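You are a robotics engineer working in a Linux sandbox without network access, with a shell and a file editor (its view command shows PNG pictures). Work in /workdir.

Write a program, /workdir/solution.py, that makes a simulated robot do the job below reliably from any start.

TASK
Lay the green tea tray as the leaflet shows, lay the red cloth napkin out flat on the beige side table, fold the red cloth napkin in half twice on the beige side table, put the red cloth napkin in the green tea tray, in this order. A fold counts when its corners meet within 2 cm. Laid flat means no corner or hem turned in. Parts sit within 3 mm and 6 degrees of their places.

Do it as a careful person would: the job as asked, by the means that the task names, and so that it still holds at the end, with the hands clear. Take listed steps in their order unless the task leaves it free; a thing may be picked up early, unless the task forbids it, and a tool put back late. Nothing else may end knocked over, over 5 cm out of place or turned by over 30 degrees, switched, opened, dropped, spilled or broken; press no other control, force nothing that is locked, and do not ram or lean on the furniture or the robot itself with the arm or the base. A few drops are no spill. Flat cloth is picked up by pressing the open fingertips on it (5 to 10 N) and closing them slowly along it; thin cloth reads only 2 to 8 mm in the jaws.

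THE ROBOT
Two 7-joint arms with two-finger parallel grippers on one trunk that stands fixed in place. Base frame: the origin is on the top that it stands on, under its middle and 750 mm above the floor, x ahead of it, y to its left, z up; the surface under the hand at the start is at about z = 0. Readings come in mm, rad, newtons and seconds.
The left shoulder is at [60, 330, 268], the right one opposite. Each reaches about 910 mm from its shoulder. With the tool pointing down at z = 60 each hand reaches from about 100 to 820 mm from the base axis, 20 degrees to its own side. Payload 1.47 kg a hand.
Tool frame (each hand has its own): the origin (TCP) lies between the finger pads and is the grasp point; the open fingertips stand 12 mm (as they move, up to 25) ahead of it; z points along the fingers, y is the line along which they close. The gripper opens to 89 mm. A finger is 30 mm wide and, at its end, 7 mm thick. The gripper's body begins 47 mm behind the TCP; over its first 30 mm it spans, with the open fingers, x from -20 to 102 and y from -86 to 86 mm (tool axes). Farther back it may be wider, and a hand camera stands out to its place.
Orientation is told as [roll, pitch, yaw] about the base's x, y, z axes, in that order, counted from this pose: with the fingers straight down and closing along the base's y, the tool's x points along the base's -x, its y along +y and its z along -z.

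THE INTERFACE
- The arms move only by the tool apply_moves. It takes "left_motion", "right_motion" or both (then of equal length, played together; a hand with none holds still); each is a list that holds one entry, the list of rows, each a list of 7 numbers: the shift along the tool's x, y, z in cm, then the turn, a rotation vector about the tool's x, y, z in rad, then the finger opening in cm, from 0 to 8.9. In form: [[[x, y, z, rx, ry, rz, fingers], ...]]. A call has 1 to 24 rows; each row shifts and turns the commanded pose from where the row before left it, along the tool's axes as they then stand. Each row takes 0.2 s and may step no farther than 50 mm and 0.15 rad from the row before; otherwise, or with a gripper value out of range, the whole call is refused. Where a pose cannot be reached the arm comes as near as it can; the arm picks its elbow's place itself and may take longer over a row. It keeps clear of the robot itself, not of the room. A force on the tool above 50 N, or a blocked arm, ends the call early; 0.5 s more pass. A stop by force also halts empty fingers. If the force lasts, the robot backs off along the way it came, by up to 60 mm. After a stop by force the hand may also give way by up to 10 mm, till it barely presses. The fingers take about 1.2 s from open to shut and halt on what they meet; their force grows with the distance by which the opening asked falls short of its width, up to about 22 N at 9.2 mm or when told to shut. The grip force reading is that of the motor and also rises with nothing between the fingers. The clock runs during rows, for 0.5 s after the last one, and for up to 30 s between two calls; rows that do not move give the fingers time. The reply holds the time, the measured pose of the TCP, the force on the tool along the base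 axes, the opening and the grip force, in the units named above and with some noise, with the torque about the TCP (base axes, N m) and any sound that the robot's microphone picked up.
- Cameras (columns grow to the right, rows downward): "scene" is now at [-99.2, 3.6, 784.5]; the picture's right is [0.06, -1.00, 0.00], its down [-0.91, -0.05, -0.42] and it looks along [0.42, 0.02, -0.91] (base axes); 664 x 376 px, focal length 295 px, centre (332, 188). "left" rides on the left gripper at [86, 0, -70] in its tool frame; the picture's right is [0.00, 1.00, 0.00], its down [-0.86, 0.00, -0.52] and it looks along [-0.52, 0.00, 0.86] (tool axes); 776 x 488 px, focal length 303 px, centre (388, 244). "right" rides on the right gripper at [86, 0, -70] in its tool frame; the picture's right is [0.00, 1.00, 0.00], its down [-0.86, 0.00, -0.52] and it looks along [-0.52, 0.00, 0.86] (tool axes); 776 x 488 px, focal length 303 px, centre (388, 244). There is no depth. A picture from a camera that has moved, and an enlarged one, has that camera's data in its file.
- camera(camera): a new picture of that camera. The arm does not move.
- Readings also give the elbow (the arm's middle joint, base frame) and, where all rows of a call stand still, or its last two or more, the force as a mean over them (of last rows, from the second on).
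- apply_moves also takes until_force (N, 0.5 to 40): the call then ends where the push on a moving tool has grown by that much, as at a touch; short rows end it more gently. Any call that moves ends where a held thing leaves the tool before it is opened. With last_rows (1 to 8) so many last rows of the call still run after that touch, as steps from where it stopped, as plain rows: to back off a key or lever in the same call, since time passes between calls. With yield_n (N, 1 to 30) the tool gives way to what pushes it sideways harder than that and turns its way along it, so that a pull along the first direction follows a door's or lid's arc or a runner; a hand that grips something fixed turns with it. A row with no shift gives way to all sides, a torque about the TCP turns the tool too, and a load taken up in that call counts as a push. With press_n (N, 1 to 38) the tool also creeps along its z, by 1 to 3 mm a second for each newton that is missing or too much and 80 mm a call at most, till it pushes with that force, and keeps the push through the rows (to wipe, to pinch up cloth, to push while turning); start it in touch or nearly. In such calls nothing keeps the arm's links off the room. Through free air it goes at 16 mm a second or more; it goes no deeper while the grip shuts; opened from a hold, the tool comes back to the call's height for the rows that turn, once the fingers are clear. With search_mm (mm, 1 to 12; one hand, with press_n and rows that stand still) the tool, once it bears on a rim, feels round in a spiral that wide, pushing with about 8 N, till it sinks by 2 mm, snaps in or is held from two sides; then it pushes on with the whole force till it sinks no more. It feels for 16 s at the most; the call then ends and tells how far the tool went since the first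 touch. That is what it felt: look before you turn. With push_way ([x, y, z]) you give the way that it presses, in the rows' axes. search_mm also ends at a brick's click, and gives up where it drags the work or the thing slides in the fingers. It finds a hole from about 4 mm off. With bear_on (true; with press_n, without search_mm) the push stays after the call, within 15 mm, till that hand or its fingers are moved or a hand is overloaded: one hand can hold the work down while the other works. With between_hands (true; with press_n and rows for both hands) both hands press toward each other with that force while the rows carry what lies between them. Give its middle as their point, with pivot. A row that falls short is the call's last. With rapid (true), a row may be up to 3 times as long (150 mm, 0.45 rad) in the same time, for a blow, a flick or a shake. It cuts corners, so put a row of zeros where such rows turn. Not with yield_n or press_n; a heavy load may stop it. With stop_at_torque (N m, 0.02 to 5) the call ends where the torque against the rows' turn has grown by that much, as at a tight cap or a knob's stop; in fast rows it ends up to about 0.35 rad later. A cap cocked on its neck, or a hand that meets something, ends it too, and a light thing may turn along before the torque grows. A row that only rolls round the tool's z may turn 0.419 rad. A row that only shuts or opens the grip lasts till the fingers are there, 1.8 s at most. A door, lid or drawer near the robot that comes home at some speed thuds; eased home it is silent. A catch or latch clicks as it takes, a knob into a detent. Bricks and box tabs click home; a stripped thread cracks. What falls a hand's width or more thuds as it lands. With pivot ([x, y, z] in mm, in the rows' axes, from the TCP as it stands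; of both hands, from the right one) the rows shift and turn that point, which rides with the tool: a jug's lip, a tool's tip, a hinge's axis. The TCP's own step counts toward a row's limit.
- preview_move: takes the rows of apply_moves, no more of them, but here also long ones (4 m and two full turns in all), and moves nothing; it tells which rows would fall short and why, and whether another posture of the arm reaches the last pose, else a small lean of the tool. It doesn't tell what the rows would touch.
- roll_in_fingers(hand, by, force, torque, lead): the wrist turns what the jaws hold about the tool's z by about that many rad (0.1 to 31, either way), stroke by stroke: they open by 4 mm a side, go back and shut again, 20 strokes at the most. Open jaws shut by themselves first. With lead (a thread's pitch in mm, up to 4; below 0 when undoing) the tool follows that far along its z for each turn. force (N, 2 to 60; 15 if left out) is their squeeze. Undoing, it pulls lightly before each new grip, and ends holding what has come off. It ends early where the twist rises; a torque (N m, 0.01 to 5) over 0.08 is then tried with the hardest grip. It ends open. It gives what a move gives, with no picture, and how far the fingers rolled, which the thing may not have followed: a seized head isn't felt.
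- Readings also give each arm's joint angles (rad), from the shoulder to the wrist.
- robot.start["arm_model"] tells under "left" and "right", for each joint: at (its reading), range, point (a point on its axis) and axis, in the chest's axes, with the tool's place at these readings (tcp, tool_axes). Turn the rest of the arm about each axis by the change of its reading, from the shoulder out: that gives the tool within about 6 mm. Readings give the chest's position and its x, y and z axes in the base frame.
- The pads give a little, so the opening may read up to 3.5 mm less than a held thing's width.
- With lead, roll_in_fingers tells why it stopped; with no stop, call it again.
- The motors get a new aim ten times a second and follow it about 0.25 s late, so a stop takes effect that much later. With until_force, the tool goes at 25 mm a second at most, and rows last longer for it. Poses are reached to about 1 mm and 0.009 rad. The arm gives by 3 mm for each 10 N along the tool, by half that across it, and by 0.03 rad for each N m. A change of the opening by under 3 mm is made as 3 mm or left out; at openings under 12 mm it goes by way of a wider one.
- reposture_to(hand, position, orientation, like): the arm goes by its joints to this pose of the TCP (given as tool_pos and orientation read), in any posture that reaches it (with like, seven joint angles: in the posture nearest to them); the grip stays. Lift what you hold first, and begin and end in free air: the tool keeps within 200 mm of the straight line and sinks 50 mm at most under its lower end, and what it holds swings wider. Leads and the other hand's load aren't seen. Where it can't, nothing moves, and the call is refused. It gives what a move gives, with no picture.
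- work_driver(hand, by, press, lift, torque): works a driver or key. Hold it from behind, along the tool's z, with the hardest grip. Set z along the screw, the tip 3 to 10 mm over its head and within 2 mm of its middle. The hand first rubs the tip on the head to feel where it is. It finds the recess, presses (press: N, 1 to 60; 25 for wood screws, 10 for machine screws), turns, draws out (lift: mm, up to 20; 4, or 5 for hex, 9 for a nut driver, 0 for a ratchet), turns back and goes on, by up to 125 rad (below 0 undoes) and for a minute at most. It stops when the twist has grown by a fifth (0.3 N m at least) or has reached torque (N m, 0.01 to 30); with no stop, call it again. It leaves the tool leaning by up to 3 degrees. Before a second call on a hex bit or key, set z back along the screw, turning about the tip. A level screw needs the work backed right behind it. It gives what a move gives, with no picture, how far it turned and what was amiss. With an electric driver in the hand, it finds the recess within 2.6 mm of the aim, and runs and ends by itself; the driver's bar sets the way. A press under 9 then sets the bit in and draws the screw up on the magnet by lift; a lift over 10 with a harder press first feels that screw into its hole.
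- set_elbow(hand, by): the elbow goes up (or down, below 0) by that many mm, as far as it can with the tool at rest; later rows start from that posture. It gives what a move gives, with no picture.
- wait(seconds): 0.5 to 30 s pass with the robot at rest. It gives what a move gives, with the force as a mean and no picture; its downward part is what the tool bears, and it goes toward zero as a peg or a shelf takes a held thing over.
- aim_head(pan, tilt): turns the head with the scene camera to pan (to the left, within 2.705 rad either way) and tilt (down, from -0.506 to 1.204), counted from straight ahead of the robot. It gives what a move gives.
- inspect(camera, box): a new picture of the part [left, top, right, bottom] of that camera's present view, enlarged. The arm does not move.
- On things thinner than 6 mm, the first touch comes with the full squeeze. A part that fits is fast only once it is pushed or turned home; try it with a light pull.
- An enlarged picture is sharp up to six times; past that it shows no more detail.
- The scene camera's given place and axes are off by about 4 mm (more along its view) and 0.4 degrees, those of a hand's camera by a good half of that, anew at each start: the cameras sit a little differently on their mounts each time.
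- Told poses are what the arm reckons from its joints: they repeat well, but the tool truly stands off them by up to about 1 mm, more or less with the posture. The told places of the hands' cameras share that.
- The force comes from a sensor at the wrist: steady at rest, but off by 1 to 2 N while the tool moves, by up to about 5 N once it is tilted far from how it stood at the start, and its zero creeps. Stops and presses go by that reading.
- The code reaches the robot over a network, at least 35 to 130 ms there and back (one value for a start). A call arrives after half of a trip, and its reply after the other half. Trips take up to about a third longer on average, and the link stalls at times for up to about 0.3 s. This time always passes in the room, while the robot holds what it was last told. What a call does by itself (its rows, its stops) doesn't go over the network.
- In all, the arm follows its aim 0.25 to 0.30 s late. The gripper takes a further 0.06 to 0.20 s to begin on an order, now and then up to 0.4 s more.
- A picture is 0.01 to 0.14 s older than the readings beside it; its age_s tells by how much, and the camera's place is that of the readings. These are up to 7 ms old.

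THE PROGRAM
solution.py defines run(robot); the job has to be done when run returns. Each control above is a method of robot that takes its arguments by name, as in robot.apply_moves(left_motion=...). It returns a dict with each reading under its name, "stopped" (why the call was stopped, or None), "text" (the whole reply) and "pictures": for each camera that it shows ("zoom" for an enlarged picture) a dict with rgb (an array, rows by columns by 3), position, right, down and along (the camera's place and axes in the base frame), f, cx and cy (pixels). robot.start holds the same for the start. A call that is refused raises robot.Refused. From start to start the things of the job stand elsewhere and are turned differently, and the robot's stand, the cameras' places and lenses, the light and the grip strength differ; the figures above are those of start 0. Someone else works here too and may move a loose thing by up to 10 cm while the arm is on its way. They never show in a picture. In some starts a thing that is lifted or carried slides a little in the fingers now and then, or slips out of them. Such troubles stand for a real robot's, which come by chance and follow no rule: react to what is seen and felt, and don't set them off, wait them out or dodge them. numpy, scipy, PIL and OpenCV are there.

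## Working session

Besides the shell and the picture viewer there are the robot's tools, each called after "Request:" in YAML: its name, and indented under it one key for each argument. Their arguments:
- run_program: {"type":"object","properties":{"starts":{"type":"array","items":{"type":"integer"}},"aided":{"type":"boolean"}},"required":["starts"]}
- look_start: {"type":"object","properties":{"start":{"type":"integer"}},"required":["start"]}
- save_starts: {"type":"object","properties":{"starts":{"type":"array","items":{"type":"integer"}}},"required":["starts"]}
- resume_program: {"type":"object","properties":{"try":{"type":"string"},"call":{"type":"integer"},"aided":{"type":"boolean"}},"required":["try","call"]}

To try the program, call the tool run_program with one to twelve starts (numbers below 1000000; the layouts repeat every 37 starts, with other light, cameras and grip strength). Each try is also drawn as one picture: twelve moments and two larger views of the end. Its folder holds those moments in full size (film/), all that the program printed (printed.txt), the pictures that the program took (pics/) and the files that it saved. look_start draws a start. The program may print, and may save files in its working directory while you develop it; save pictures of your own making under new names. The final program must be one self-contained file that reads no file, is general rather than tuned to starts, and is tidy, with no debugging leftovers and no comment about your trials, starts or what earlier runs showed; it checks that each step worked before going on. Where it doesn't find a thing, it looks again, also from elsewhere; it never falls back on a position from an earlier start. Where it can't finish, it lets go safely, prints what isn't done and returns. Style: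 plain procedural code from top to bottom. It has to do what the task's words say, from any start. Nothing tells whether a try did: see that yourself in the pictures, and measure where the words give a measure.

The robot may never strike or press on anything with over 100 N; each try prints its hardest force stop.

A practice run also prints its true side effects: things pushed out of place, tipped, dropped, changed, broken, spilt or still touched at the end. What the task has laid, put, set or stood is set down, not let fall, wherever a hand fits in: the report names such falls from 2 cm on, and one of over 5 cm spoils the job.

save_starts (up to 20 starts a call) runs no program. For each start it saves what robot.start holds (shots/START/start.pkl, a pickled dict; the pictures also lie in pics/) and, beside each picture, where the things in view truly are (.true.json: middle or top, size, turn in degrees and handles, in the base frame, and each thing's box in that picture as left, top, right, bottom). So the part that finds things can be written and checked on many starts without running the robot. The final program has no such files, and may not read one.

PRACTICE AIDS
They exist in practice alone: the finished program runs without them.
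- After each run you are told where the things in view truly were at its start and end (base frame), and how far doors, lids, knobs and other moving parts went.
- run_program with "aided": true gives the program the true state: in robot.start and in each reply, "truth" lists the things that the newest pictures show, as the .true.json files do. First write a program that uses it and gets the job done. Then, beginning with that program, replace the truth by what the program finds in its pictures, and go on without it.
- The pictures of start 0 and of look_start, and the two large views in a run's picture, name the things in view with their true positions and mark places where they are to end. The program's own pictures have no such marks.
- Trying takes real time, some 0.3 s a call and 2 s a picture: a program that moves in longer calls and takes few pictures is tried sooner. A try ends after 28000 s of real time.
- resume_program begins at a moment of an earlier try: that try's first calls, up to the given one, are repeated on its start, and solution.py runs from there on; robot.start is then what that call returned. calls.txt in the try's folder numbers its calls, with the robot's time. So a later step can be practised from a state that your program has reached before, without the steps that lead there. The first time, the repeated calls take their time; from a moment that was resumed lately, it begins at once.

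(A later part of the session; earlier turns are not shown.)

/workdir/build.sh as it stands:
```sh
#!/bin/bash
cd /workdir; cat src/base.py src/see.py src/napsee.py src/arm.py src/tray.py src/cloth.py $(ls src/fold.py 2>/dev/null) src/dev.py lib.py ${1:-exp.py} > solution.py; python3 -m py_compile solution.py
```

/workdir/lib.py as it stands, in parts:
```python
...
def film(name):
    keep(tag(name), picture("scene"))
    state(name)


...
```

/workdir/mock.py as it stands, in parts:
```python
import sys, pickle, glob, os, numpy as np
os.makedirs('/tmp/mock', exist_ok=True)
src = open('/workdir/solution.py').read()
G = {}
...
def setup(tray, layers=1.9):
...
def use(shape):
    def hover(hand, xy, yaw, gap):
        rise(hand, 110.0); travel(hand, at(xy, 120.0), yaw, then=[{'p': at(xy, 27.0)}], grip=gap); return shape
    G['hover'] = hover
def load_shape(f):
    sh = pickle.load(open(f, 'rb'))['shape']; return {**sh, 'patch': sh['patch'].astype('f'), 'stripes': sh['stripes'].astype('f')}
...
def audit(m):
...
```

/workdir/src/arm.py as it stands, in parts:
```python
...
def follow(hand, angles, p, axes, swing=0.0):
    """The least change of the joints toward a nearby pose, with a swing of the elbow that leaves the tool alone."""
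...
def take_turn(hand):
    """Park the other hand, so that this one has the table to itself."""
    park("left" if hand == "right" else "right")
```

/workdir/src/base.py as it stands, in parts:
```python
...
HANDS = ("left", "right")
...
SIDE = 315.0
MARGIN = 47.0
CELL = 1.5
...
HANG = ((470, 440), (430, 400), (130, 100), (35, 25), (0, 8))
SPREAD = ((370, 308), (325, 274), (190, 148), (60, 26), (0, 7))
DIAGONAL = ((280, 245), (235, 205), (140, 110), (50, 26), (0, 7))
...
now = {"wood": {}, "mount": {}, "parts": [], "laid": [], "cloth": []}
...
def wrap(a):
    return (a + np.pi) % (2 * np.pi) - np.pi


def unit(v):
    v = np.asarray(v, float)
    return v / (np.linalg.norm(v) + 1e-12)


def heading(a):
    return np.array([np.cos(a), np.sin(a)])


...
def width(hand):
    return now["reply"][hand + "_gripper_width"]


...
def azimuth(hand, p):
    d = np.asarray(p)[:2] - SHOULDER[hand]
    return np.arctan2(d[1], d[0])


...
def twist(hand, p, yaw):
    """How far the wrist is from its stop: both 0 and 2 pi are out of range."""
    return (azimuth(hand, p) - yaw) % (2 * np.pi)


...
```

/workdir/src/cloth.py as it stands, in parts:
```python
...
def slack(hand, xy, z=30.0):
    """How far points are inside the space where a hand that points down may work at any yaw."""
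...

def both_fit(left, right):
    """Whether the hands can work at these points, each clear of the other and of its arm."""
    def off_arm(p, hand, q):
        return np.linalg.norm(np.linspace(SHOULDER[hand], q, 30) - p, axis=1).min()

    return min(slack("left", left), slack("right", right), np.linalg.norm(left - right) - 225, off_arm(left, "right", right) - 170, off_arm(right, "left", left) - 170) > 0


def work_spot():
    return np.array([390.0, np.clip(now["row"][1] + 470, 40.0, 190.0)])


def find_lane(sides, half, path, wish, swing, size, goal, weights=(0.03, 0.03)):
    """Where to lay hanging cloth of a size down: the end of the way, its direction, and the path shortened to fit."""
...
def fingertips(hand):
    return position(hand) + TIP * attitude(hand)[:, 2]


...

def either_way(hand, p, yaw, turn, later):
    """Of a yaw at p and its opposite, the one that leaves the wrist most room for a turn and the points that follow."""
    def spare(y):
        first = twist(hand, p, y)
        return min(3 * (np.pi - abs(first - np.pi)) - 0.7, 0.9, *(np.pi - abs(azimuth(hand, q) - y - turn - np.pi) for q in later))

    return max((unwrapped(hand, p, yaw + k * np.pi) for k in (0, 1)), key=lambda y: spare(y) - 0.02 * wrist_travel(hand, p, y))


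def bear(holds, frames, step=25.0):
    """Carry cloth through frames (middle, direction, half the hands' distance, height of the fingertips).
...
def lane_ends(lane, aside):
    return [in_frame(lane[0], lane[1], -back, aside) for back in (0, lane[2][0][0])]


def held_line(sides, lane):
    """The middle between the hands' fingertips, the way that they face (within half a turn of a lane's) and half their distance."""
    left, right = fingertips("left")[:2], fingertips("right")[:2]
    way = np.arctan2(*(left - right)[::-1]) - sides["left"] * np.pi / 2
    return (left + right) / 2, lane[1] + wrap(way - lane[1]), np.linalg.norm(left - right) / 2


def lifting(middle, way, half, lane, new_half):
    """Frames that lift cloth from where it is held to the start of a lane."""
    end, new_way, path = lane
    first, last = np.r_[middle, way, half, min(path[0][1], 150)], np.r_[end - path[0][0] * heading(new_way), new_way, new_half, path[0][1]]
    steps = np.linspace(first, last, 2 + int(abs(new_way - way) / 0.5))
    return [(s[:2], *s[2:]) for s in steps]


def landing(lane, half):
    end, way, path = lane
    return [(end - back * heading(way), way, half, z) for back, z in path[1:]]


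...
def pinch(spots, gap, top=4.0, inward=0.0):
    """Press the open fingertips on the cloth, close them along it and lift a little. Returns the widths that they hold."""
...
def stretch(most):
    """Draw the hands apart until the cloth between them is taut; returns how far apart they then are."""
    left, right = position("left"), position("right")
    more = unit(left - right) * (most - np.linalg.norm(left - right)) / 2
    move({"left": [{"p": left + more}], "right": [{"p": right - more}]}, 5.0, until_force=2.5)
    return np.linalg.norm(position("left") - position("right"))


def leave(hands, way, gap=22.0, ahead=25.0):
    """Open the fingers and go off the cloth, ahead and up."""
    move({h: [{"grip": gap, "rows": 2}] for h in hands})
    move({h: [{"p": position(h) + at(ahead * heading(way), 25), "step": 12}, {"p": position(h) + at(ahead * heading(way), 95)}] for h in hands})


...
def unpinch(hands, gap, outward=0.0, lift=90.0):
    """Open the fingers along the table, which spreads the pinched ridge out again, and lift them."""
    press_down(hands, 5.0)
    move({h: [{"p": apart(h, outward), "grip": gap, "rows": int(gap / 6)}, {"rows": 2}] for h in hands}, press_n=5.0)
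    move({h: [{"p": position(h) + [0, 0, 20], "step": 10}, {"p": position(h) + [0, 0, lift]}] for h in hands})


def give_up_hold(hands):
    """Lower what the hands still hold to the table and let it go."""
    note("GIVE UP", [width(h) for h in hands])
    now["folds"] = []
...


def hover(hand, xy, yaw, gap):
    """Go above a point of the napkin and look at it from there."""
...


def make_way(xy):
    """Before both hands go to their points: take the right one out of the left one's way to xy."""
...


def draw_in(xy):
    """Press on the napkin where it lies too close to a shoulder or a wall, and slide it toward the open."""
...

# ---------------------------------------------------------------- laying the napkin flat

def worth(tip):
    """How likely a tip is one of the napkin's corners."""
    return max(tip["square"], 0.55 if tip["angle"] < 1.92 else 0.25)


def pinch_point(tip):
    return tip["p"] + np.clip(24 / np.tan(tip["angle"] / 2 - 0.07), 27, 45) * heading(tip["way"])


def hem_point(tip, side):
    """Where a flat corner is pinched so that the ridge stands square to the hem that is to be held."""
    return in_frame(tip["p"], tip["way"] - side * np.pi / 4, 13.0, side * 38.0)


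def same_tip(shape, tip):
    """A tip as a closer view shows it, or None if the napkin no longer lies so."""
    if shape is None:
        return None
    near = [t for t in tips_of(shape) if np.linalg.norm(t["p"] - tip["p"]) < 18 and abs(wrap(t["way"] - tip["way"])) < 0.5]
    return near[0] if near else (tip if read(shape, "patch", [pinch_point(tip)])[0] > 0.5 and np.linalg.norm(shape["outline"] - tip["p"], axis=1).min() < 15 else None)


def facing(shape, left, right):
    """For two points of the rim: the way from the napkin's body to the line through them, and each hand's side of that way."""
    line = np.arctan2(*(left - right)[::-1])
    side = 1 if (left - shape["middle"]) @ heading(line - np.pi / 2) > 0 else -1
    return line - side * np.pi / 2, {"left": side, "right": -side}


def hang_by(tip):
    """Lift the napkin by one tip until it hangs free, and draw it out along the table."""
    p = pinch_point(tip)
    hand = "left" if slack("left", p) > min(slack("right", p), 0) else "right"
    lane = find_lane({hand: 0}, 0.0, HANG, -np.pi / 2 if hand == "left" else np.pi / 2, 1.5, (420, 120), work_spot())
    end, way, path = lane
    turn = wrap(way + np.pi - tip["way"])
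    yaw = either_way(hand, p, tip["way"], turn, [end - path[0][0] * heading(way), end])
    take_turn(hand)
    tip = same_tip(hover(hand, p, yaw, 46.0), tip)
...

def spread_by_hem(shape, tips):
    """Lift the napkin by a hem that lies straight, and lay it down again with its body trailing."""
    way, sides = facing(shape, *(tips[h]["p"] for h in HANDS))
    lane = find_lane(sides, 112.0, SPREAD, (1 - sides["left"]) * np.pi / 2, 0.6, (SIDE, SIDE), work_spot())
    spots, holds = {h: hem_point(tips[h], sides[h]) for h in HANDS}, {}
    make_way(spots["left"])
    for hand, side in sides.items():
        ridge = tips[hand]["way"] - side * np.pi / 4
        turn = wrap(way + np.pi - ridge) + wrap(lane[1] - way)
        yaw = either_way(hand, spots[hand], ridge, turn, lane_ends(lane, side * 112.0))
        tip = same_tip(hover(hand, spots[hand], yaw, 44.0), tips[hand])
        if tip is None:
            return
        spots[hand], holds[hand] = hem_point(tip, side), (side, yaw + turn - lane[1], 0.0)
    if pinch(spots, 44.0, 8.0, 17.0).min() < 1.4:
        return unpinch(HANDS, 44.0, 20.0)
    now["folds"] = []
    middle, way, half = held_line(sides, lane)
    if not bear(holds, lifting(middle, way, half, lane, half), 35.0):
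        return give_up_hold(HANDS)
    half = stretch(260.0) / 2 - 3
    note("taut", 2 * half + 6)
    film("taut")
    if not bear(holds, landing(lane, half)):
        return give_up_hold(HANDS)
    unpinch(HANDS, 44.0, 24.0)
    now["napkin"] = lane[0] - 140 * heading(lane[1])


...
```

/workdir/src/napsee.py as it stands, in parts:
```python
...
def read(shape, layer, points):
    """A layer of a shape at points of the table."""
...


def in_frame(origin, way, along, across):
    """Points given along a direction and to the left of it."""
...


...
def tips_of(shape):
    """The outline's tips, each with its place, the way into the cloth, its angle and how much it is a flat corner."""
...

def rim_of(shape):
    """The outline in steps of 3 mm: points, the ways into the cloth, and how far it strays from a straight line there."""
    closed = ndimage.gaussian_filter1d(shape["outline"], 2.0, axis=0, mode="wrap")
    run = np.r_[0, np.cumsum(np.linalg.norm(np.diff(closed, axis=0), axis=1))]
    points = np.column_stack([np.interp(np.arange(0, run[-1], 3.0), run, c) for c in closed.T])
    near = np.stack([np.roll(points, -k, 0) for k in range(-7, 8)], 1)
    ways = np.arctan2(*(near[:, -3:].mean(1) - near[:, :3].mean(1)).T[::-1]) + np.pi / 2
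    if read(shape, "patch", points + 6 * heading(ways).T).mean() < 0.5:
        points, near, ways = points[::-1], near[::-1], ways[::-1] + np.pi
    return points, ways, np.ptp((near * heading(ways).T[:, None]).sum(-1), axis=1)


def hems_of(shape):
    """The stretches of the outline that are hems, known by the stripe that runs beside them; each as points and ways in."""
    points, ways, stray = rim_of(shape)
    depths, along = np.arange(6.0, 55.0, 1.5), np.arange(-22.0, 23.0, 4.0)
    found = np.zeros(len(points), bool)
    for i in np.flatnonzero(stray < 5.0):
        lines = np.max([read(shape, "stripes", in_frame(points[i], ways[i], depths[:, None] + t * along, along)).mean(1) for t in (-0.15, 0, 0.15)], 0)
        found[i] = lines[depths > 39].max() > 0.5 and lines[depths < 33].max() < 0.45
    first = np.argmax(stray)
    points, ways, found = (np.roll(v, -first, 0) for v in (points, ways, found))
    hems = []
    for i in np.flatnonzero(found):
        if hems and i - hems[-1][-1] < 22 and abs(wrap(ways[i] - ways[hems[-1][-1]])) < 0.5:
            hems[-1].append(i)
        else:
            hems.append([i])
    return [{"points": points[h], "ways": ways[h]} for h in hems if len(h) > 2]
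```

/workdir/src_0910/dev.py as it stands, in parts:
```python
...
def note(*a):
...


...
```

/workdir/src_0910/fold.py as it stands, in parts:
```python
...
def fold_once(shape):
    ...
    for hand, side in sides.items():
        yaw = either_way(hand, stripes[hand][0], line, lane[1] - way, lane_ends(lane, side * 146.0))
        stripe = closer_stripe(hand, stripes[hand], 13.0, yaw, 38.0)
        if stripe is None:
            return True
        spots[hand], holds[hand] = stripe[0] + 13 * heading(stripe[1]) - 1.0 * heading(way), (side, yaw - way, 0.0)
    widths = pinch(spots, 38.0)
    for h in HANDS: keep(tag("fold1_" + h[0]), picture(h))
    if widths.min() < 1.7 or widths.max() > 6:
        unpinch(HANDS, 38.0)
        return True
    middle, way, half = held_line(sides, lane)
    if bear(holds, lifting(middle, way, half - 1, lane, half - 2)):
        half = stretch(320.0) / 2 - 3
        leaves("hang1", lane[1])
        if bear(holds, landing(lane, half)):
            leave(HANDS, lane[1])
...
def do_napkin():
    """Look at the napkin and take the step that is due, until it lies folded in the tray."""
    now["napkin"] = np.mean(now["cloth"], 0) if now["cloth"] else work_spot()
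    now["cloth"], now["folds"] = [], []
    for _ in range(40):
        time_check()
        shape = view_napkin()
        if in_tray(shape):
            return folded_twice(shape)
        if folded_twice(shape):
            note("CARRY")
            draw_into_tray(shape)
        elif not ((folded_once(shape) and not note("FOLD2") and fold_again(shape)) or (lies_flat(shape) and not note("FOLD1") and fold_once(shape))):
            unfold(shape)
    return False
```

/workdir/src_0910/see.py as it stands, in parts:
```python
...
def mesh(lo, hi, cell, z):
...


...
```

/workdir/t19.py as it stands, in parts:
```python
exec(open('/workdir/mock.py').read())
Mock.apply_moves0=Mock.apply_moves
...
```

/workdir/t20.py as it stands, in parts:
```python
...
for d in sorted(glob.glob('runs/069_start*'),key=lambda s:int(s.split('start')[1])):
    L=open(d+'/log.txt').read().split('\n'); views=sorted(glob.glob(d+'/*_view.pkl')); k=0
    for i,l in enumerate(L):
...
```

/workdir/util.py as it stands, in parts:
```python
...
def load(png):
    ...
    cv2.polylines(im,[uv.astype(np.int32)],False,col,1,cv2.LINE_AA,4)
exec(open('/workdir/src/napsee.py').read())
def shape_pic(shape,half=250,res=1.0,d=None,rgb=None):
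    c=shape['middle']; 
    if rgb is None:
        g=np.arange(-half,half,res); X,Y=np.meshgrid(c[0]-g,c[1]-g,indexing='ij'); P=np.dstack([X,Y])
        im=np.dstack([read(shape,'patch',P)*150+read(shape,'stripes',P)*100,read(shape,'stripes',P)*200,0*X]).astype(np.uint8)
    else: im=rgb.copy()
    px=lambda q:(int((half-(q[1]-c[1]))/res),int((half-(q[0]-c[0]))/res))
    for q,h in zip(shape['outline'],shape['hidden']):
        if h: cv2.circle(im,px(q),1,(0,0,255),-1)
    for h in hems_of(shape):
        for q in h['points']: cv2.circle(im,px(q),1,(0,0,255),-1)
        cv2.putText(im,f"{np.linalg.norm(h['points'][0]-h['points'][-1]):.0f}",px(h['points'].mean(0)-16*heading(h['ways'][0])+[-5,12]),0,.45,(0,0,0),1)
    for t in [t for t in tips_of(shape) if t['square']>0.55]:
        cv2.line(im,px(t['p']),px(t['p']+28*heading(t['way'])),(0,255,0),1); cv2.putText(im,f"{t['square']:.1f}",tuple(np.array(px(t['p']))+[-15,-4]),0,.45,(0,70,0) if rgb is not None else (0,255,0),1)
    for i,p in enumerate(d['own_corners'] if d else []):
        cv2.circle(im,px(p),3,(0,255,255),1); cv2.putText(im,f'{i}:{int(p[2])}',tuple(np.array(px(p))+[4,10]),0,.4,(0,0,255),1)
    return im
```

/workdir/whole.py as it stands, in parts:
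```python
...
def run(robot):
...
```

View /workdir/v/a.png

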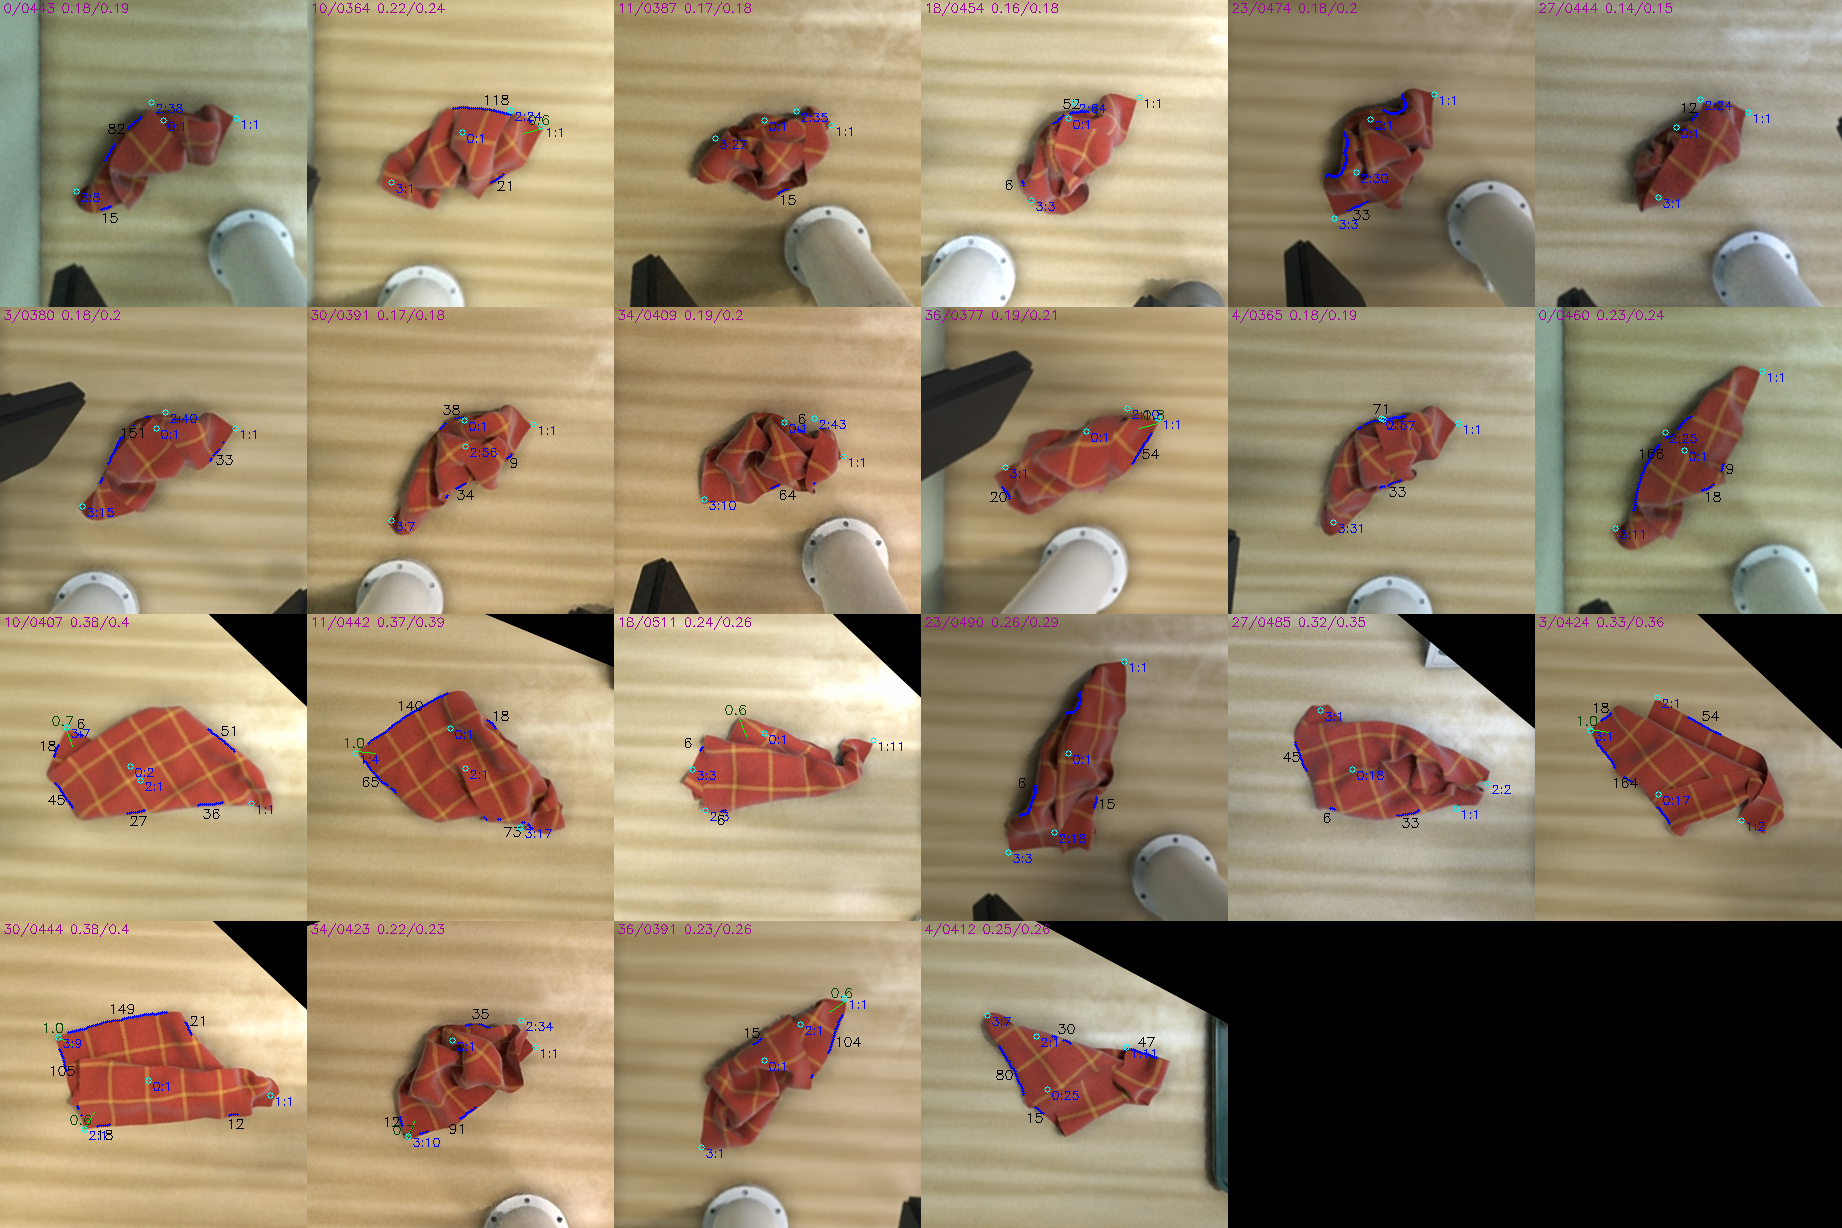

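```bash
cd /workdir; cp -r src src_1000; python3 - <<'E'
import re
s=open('src/cloth.py').read()
i=s.index('# ---------------------------------------------------------------- laying the napkin flat')
head=s[:i]
# drop shake and grasp
head=re.sub(r'def shake\(.*?(?=def view_napkin)','',head,flags=re.S)
head=re.sub(r'def grasp\(.*?(?=def stretch)','',head,flags=re.S)
head=head.replace('''def both_fit(left, right):''','''def both_fit(left, right, least=225.0):''').replace('np.linalg.norm(left - right) - 225,','np.linalg.norm(left - right) - least,')
head=head.replace('''def either_way(hand, p, yaw, turn, later):
    """Of a yaw at p and its opposite, the one that leaves the wrist most room for a turn and the points that follow."""
    def spare(y):
        first = twist(hand, p, y)
        return min(3 * (np.pi - abs(first - np.pi)) - 0.7, 0.9, *(np.pi - abs(azimuth(hand, q) - y - turn - np.pi) for q in later))
''','''def either_way(hand, p, yaw, turn, later, other=None):
    """Of a yaw at p and its opposite, the one that leaves the wrist most room for a turn and the points that follow.

    The hand's camera is kept from facing the point where the other hand works close by.
    """
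    def spare(y):
        first = twist(hand, p, y)
        crowded = other is not None and np.linalg.norm(other - p) < 240 and unit(p - other) @ heading(y) > 0.45
        return min(3 * (np.pi - abs(first - np.pi)) - 0.7, 0.9, *(np.pi - abs(azimuth(hand, q) - y - turn - np.pi) for q in later)) - crowded
''')
new='''# ---------------------------------------------------------------- laying the napkin flat

def grips_of(shape):
    """Places near the rim where a ridge can be pinched up along the weave: what each lies on, and what it is worth."""
    tips, grips = tips_of(shape), []
    corners = [t["p"] for t in tips if t["square"] > 0.55]
    for tip in tips:
        for side in (-1, 1):
            ridge = tip["way"] - side * np.pi / 4
            if tip["square"] > 0.55:
                grips.append({"p": in_frame(tip["p"], ridge, 13.0, side * 38.0), "ridge": ridge, "on": "corner", "worth": 0.4 * tip["square"]})
            elif tip["angle"] < 2.0:
                grips.append({"p": in_frame(tip["p"], ridge, 12.0, side * 27.0), "ridge": ridge, "on": "tip", "worth": 0.3 * tip["square"] - 0.2})
    for hem in hems_of(shape):
        count = len(hem["points"])
        for i in np.linspace(1, count - 2, count // 4 + 2).astype(int):
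            to_corner = min((np.linalg.norm(hem["points"][i] - c) for c in corners), default=200.0)
            if to_corner > 60:
                worth = 0.3 * min(count / 30, 1.0) + 0.3 * (85 < to_corner < 190)
                grips.append({"p": hem["points"][i] + 13 * heading(hem["ways"][i]), "ridge": hem["ways"][i], "on": "hem", "worth": worth})
    points, ways, _ = rim_of(shape)
    for p, way in zip(points[::6], ways[::6]):
        spot = p + 20 * heading(way)
        if all(np.linalg.norm(spot - c) > 60 for c in corners):
            ridge = way + wrap(4 * (weave_at(shape, spot) - way)) / 4
            grips.append({"p": spot, "ridge": ridge, "on": "cloth", "worth": -0.25 * any(np.linalg.norm(spot - t["p"]) < 45 for t in tips)})
    for grip in grips:
        grip["cover"] = read(shape, "patch", in_frame(grip["p"], grip["ridge"], [[-8], [0], [12]], [-22, -15, 15, 22])).mean()
        if any(np.cos(grip["ridge"] - way) < -0.8 for way in now["folds"] + now["creases"]):
            grip.update(on="cloth", worth=-0.5)
    return [g for g in grips if g["cover"] > 0.8]


def come_over(hand, shape, grip, yaw, gap):
    """Hover over a grip and return its place as seen from there; None if the napkin no longer lies as it did."""
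    closer = hover(hand, grip["p"], yaw, gap)
    if closer is None:
        return None
    window = mesh(grip["p"] - 45, grip["p"] + 45, 3.0, 0.0)[..., :2].reshape(-1, 2)
    shifts = mesh((-12, -12), (12.1, 12.1), 1.5, 0.0)[..., :2].reshape(-1, 2)
    misfit = sum(abs(read(closer, layer, window + shifts[:, None]) - read(shape, layer, window)).mean(1) for layer in ("patch", "stripes"))
    best = np.argmin(misfit + 0.0005 * np.linalg.norm(shifts, axis=1))
    note("closer", hand, shifts[best], misfit[best])
    return grip["p"] + shifts[best] if misfit[best] < 0.22 else None


def facing(shape, left, right):
    """For two points of the rim: the way from the napkin's body to the line through them, and each hand's side of that way."""
    line = np.arctan2(*(left - right)[::-1])
    side = 1 if (left - shape["middle"]) @ heading(line - np.pi / 2) > 0 else -1
    return line - side * np.pi / 2, {"left": side, "right": -side}


def pinch_up(spots, gap):
    """Pinch crumpled cloth, again and wider where the fingers come up empty. Returns whether all hands hold it."""
    for more in (0.0, 10.0):
        pinch(spots, gap + more, 22.0)
        spots = {h: xy for h, xy in spots.items() if width(h) < 1.3}
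        if not spots:
            return True
    return False


def hang(shape, grip):
    """Lift the napkin by one grip until it hangs free, and draw it out along the table."""
    p, gap = grip["p"], 34.0 if grip["on"] == "tip" else 40.0
    hand = "left" if slack("left", p) > min(slack("right", p), 0) else "right"
    lane = find_lane({hand: 0}, 0.0, HANG, -np.pi / 2 if hand == "left" else np.pi / 2, 0.9, (380, 120), work_spot())
    end, way, path = lane
    turn = wrap(way - np.arctan2(*(p - shape["middle"])[::-1]))
    yaw = either_way(hand, p, grip["ridge"], turn, [end - path[0][0] * heading(way), end])
    take_turn(hand)
    p = come_over(hand, shape, grip, yaw, gap)
    if p is None:
        return
    holds, now["folds"], now["creases"] = {hand: (0, yaw + turn - way, 0.0)}, [], []
    if not (pinch_up({hand: p}, gap) and bear(holds, lifting(p, way - turn, 0.0, lane, 0.0), 45.0) and bear(holds, landing(lane, 0.0), 32.0)):
        return give_up_hold([hand])
    leave([hand], way, 30.0, 20.0)
    now["napkin"] = end - 170 * heading(way)


def ready_hands(shape, grips, half, gap):
    """Choose a lane for spreading, and bring both hands over their grips. Returns the lane, spots and holds, or None."""
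    way, sides = facing(shape, *(g["p"] for g in grips.values()))
    lane = find_lane(sides, half, SPREAD, (1 - sides["left"]) * np.pi / 2, 0.6, (SIDE, SIDE), work_spot())
    spots, holds, turn = {}, {}, wrap(lane[1] - way)
    make_way(grips["left"]["p"])
    for hand, other in (HANDS, HANDS[::-1]):
        yaw = either_way(hand, grips[hand]["p"], grips[hand]["ridge"], turn, lane_ends(lane, sides[hand] * half), grips[other]["p"])
        spots[hand], holds[hand] = come_over(hand, shape, grips[hand], yaw, gap), (sides[hand], yaw + turn - lane[1], 0.0)
        if spots[hand] is None:
            return None
    return lane, spots, holds


def spread(shape, grips):
    """Lift the napkin by two grips, draw it taut between them and lay it down, folded there, with its body trailing."""
    ready = ready_hands(shape, grips, 142.0, 38.0)
    if ready is None:
        return
    lane, spots, holds = ready
    sides, now["folds"], now["creases"] = {h: holds[h][0] for h in HANDS}, [], []
    half = np.linalg.norm(spots["left"] - spots["right"]) / 2
    if not (pinch_up(spots, 38.0) and bear(holds, lifting(*held_line(sides, lane), lane, min(half - 4, 130)), 35.0)):
        return give_up_hold(HANDS)
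    half = stretch(320.0) / 2 - 4
    if half > 153:
        lane = find_lane(sides, 190.0, DIAGONAL, lane[1], 0.45, (250, 300), work_spot())
        bear(holds, [(lane[0] - lane[2][0][0] * heading(lane[1]), lane[1], half, lane[2][0][1])])
        half = stretch(410.0) / 2 - 4
    note("taut", 2 * half + 8)
    film("taut")
    if not bear(holds, landing(lane, half)):
        return give_up_hold(HANDS)
    leave(HANDS, lane[1], 30.0, 15.0)
    now["napkin"], now["creases"] = lane[0] - 125 * heading(lane[1]), [lane[1]]


def spread_by_hem(shape, grips):
    """Lift the napkin by a hem that lies straight, and lay it down again with its body trailing."""
    span = np.linalg.norm(grips["left"]["p"] - grips["right"]["p"])
    ready = ready_hands(shape, grips, span / 2 - 8, 44.0)
    if ready is None:
        return
    lane, spots, holds = ready
    if pinch(spots, 44.0, 12.0, 17.0).min() < 1.3:
        return unpinch(HANDS, 44.0, 20.0)
    now["folds"], now["creases"] = [], []
    middle, way, half = held_line({h: holds[h][0] for h in HANDS}, lane)
    if not bear(holds, lifting(middle, way, half, lane, half), 35.0):
        return give_up_hold(HANDS)
    half = stretch(span + 30) / 2 - 3
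    note("taut", 2 * half + 6, "span", span)
    film("taut")
    if not bear(holds, landing(lane, half)):
        return give_up_hold(HANDS)
    now["held"] = [fingertips(h)[:2] for h in HANDS]
    unpinch(HANDS, 44.0, 24.0)
    now["napkin"] = lane[0] - 140 * heading(lane[1])


def rate_pair(shape, left, right):
    """How promising it is to spread the napkin by two grips, the least distance for the hands, and the way to do it."""
    span, (way, _) = np.linalg.norm(left["p"] - right["p"]), facing(shape, left["p"], right["p"])
    ease = 0.2 * (left["p"] - right["p"])[1] / span - 0.8 * all(any(np.linalg.norm(g["p"] - p) < 40 for p in now["held"]) for g in (left, right))
    if span < 255 and all(g["on"] in ("corner", "hem") and np.cos(g["ridge"] - way) < -0.95 for g in (left, right)):
        line = np.linspace(left["p"], right["p"], 20)
        if read(shape, "patch", line - 8 * heading(way)).mean() > 0.9 and read(shape, "patch", line + 30 * heading(way)).mean() < 0.25:
            return 3.0 + span / 100 + 0.5 * sum(g["on"] == "corner" for g in (left, right)) + ease, 172.0, spread_by_hem
    return min(span, 290) / 200 + left["worth"] + right["worth"] + ease, 200.0, spread


def unfold(shape):
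    """One step toward a flat napkin: spread it by a hem, else by two grips far apart, else hang it by one."""
    grips = grips_of(shape)
    near = {h: [g for g in grips if slack(h, g["p"]) > 0] for h in HANDS}
    couples = [(a, b) for a in near["left"] for b in near["right"] if np.linalg.norm(a["p"] - b["p"]) > 172 and a["p"][1] > b["p"][1] - 30]
    choices = sorted(((*rate_pair(shape, a, b), a, b) for a, b in couples), key=lambda c: -c[0])
    now["held"] = []
    for value, least, step, left, right in choices:
        if value > 0.8 and shape["share"] > 0.235 and both_fit(left["p"], right["p"], least):
            note(step.__name__.upper(), value, [(g["p"], g["on"], round(g["worth"], 2)) for g in (left, right)])
            return step(shape, {"left": left, "right": right})
    grip = max(grips, key=lambda g: g["worth"] + 0.7 * (g["on"] in ("tip", "corner")) + g["cover"] + 0.01 * min(max(slack(h, g["p"]) for h in HANDS), 5)
               + (np.linalg.norm(g["p"] - shape["middle"]) - 0.5 * np.linalg.norm(g["p"] - work_spot())) / 300)
    note("HANG", grip["p"], grip["on"], grip["worth"], max(slack(h, grip["p"]) for h in HANDS))
    if max(slack(h, grip["p"]) for h in HANDS) > 0:
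        return hang(shape, grip)
    draw_in(grip["p"])


def lies_flat(shape):
    corners = [t for t in tips_of(shape) if t["square"] > 0.75 and t["angle"] < 1.95]
    return len(corners) == 4 and shape["share"] > 0.935
'''
open('src/cloth.py','w').write(head+new)
s=open('src/napsee.py').read()
s=s.replace('''def rim_of(shape):''','''def weave_at(shape, p):
    """The direction of the stripes round a point, up to quarter turns."""
    slopes = np.gradient(ndimage.gaussian_filter(read(shape, "stripes", mesh(p - 39, p + 39, CELL, 0.0)[..., :2]), 1.0))
    slope = slopes[0] + 1j * slopes[1]
    return np.angle(np.sum(slope ** 4 / (abs(slope) ** 2 + 1e-9))) / 4


def rim_of(shape):''')
open('src/napsee.py','w').write(s)
s=open('src/fold.py').read()
s=s.replace('now["cloth"], now["folds"] = [], []','now.update(cloth=[], folds=[], creases=[], held=[])').replace('widths.min() < 1.7','widths.min() < 1.35')
open('src/fold.py','w').write(s)
E
grep -n "def mesh" -A6 src/see.py
cat > t22.py <<'E'
# policy decisions on stored views: python3 t22.py cols res files...
import sys,os,re
args=sys.argv[1:]
exec(open('/workdir/mock.py').read())
import cv2
U={}; exec(open('/workdir/util.py').read(),U)
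os.chdir('/workdir'); fs=[f for p in args[2:] for q in sorted(glob.glob(p)) for f in (sorted(glob.glob(q+'/*_view.pkl')) if os.path.isdir(q) else [q])]
fs=[os.path.abspath(f) for f in fs]; os.chdir('/tmp/mock')
cols,res,half=int(args[0]),float(args[1]),230
ims=[]; DRY=os.environ.get('DRY')
real={k:G[k] for k in ('spread','spread_by_hem','hang','draw_in')}
for f in fs:
    d=pickle.load(open(f,'rb')); sh=load_shape(f)
    c=re.findall(r'calibrated \[.*?\] \[ *(\S+) +(\S+)',open(os.path.dirname(f)+'/log.txt').read())
    tray=(float(c[-1][0])-107.5,float(c[-1][1])) if c else (372,-434)
    m=setup(tray); now.update(creases=[],held=[],napkin=sh['middle']); use(sh); got=[]
    for k in real:
        def fake(*a,k=k):
            got.append((k,a))
            if DRY and k!='draw_in': real[k](*a)
        fake.__name__=k; G[k]=fake
    t0=time.time(); G['unfold'](sh); dt=time.time()-t0
    t=[t for t in d['truth'] or [] if 'napkin' in t['name']]; t=t[0] if t else None
    im=U['shape_pic'](sh,half,res,t,U['rect'](d['pic'],sh['middle'],2,half,res)); c=sh['middle']
    px=lambda q:(int((half-(q[1]-c[1]))/res),int((half-(q[0]-c[0]))/res))
    k,a=got[0]; gs=list(a[1].values()) if k.startswith('spread') else [a[1]] if k=='hang' else [{'p':a[0],'ridge':0}]
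    for g in gs:
        for s in (-1,1): cv2.line(im,px(in_frame(g['p'],g['ridge'],-15,s*22)),px(in_frame(g['p'],g['ridge'],15,s*22)),(255,255,255),2)
    cv2.putText(im,f"{f.split('_start')[-1][:-9]} {sh['share']:.2f} {k} "+' '.join(g.get('on','') for g in gs),(3,12),0,.42,(160,0,160),1); ims.append(im)
    if DRY: print(f[-24:],k,audit(m) if m.log else '',round(dt,1))
U['save']('a',U['grid'](ims,cols))
E
./build.sh whole.py; python3 - <<'E'
import glob,subprocess
fs=[sorted(glob.glob(d+'/*_view.pkl'))[k] for k in (0,1,2) for d in sorted(glob.glob('runs/069_start*')) if len(glob.glob(d+'/*_view.pkl'))>1]
subprocess.run(['python3','t22.py','7','1.7']+fs)
E
```

```text
22:def mesh(lo, hi, cell, z):
23-    x, y = np.meshgrid(np.arange(lo[0], hi[0], cell), np.arange(lo[1], hi[1], cell), indexing="ij")
24-    return np.dstack([x, y, np.full_like(x, z)])
25-
26-
27-def hoops(centre, radii, count=48, axes=np.eye(3)):
28-    """Points on circles round a centre, as an array of radii by angles by 3."""
```

View /workdir/v/a.png

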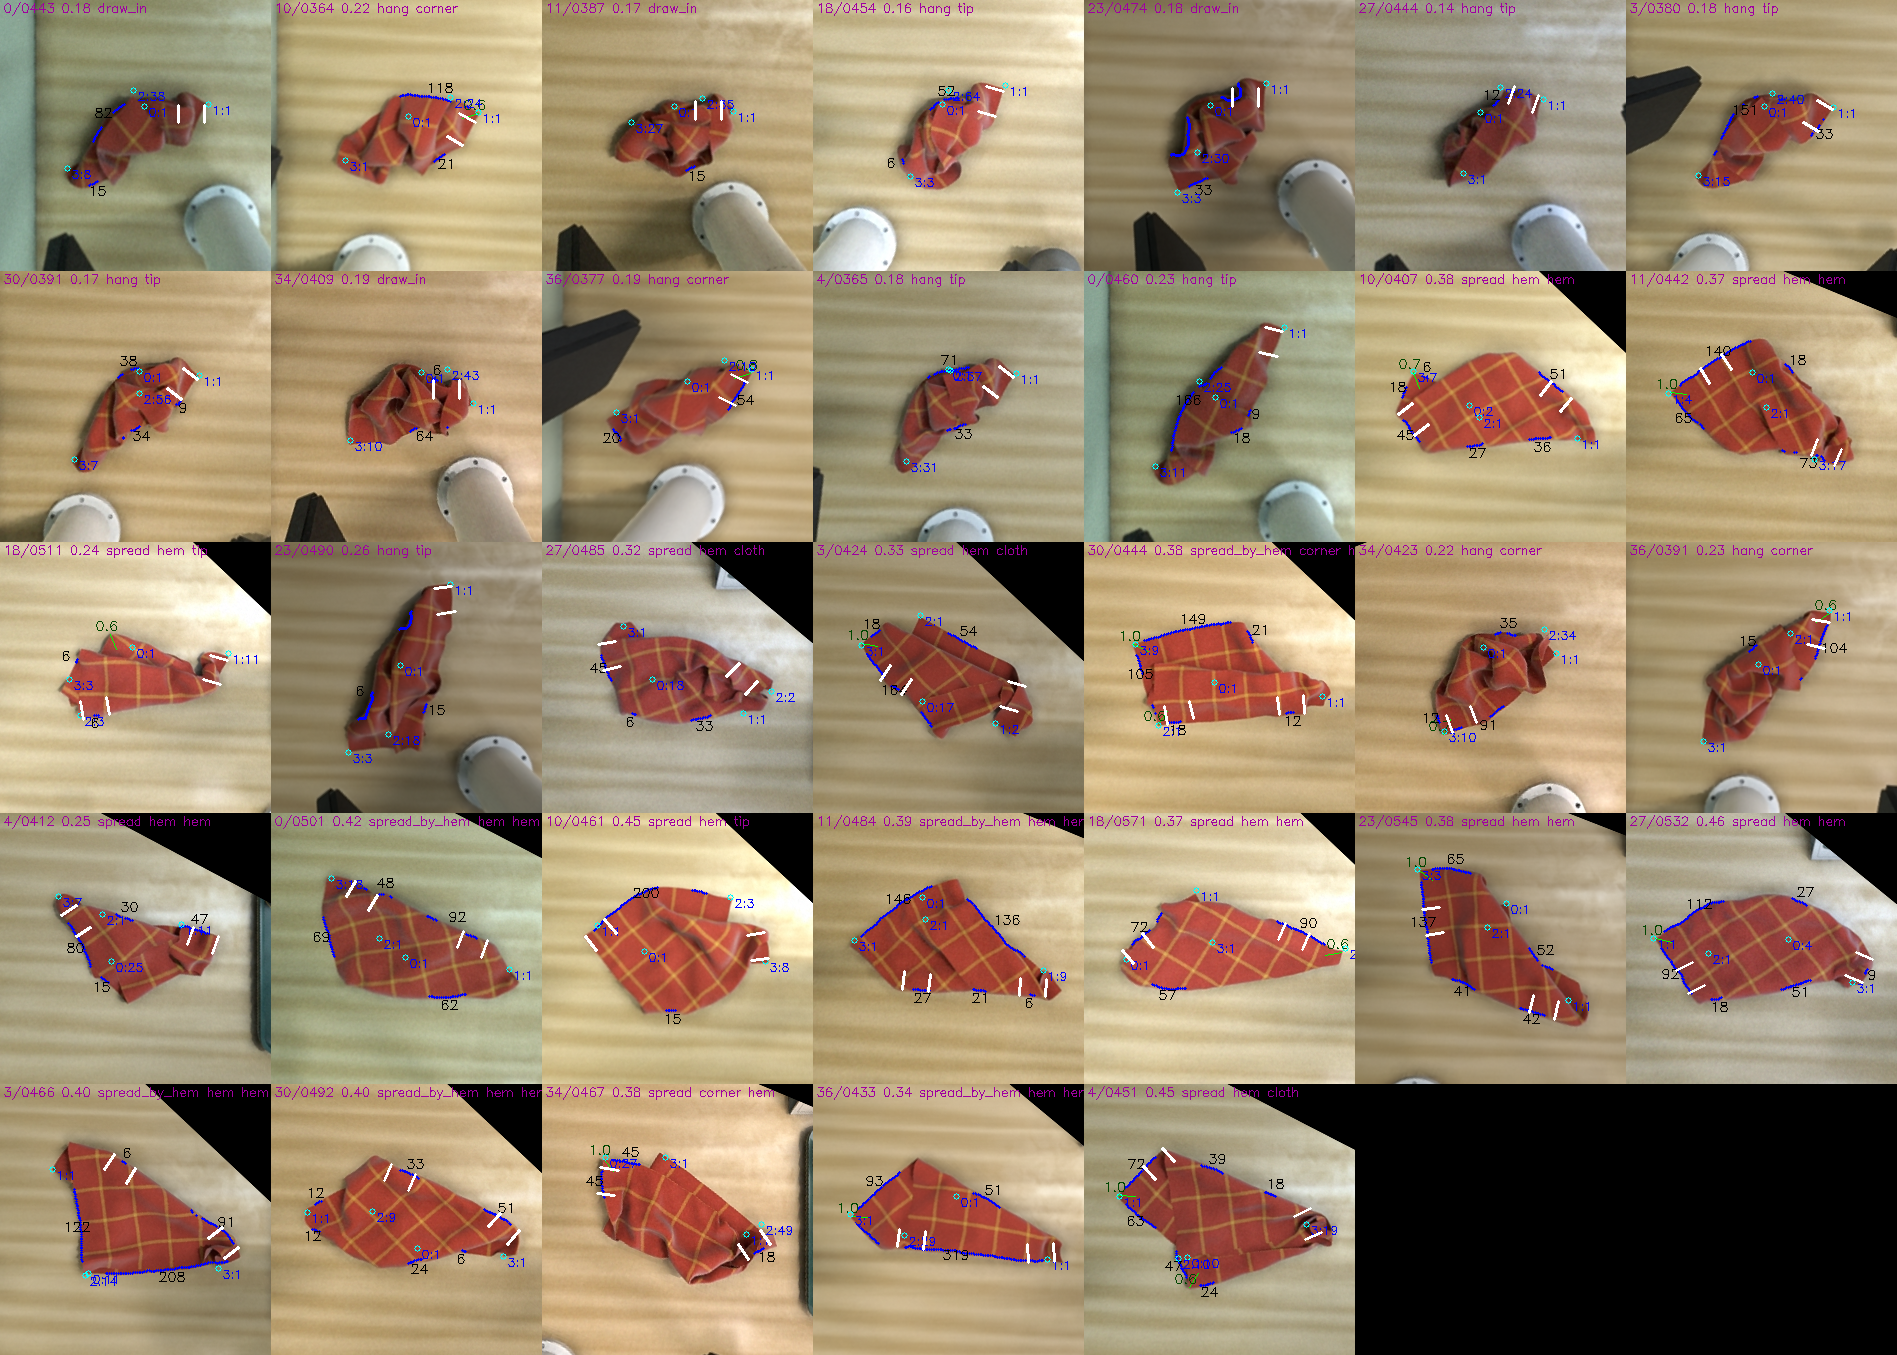

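```bash
cd /workdir; python3 - <<'E'
s=open('src/napsee.py').read()
s=s.replace('''for t in (-0.15, 0, 0.15)], 0)
        found[i] = lines[depths > 39].max() > 0.5 and lines[depths < 33].max() < 0.45''','''for t in (-0.06, 0, 0.06)], 0)
        found[i] = lines.max() > 0.55 and abs(depths[lines.argmax()] - MARGIN) < 5 and lines[depths < 35].max() < 0.45''')
s=s.replace('''depths, along = np.arange(6.0, 55.0, 1.5), np.arange(-22.0, 23.0, 4.0)''','''depths, along = np.arange(6.0, 62.0, 1.5), np.arange(-22.0, 23.0, 4.0)''')
s=s.replace('''for h in hems if len(h) > 2]''','''for h in hems if len(h) > 4 and len(h) > 0.5 * (h[-1] - h[0])]''')
open('src/napsee.py','w').write(s)
s=open('src/cloth.py').read()
s=s.replace('''def grips_of(shape):''','''def grips_of(shape, hems):''').replace('''    for hem in hems_of(shape):
        count''','''    for hem in hems:
        count''')
s=s.replace('''worth = 0.3 * min(count / 30, 1.0) + 0.3 * (85 < to_corner < 190)''','''worth = min(count / 30, 1.0) * (0.35 + 0.3 * (85 < to_corner < 190)) - 0.1''')
s=s.replace('''def rate_pair(shape, left, right):''','''def rate_pair(shape, hemmed, left, right):''')
s=s.replace('''        line = np.linspace(left["p"], right["p"], 20)
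        if read(shape, "patch", line - 8 * heading(way)).mean() > 0.9 and read(shape, "patch", line + 30 * heading(way)).mean() < 0.25:
''','''        line = np.linspace(left["p"], right["p"], 20) + 13 * heading(way)
        if np.mean(np.linalg.norm(line[:, None] - hemmed, axis=-1).min(1) < 16) > 0.62:
''')
s=s.replace('''    grips = grips_of(shape)
''','''    hems = hems_of(shape)
    grips, hemmed = grips_of(shape, hems), np.vstack([shape["middle"]] + [h["points"] for h in hems])
''').replace('rate_pair(shape, a, b)','rate_pair(shape, hemmed, a, b)')
open('src/cloth.py','w').write(s)
E
./build.sh whole.py; python3 - <<'E'
import glob,subprocess
fs=[sorted(glob.glob(d+'/*_view.pkl'))[k] for k in (1,2,3) for d in sorted(glob.glob('runs/069_start*')) if len(glob.glob(d+'/*_view.pkl'))>1]
subprocess.run(['python3','t22.py','7','1.7']+fs)
E
cp v/a.png v/b.png; python3 t22.py 8 1.9 runs/067_start{1,2,5,7,9}
```

```text
(no output)
```

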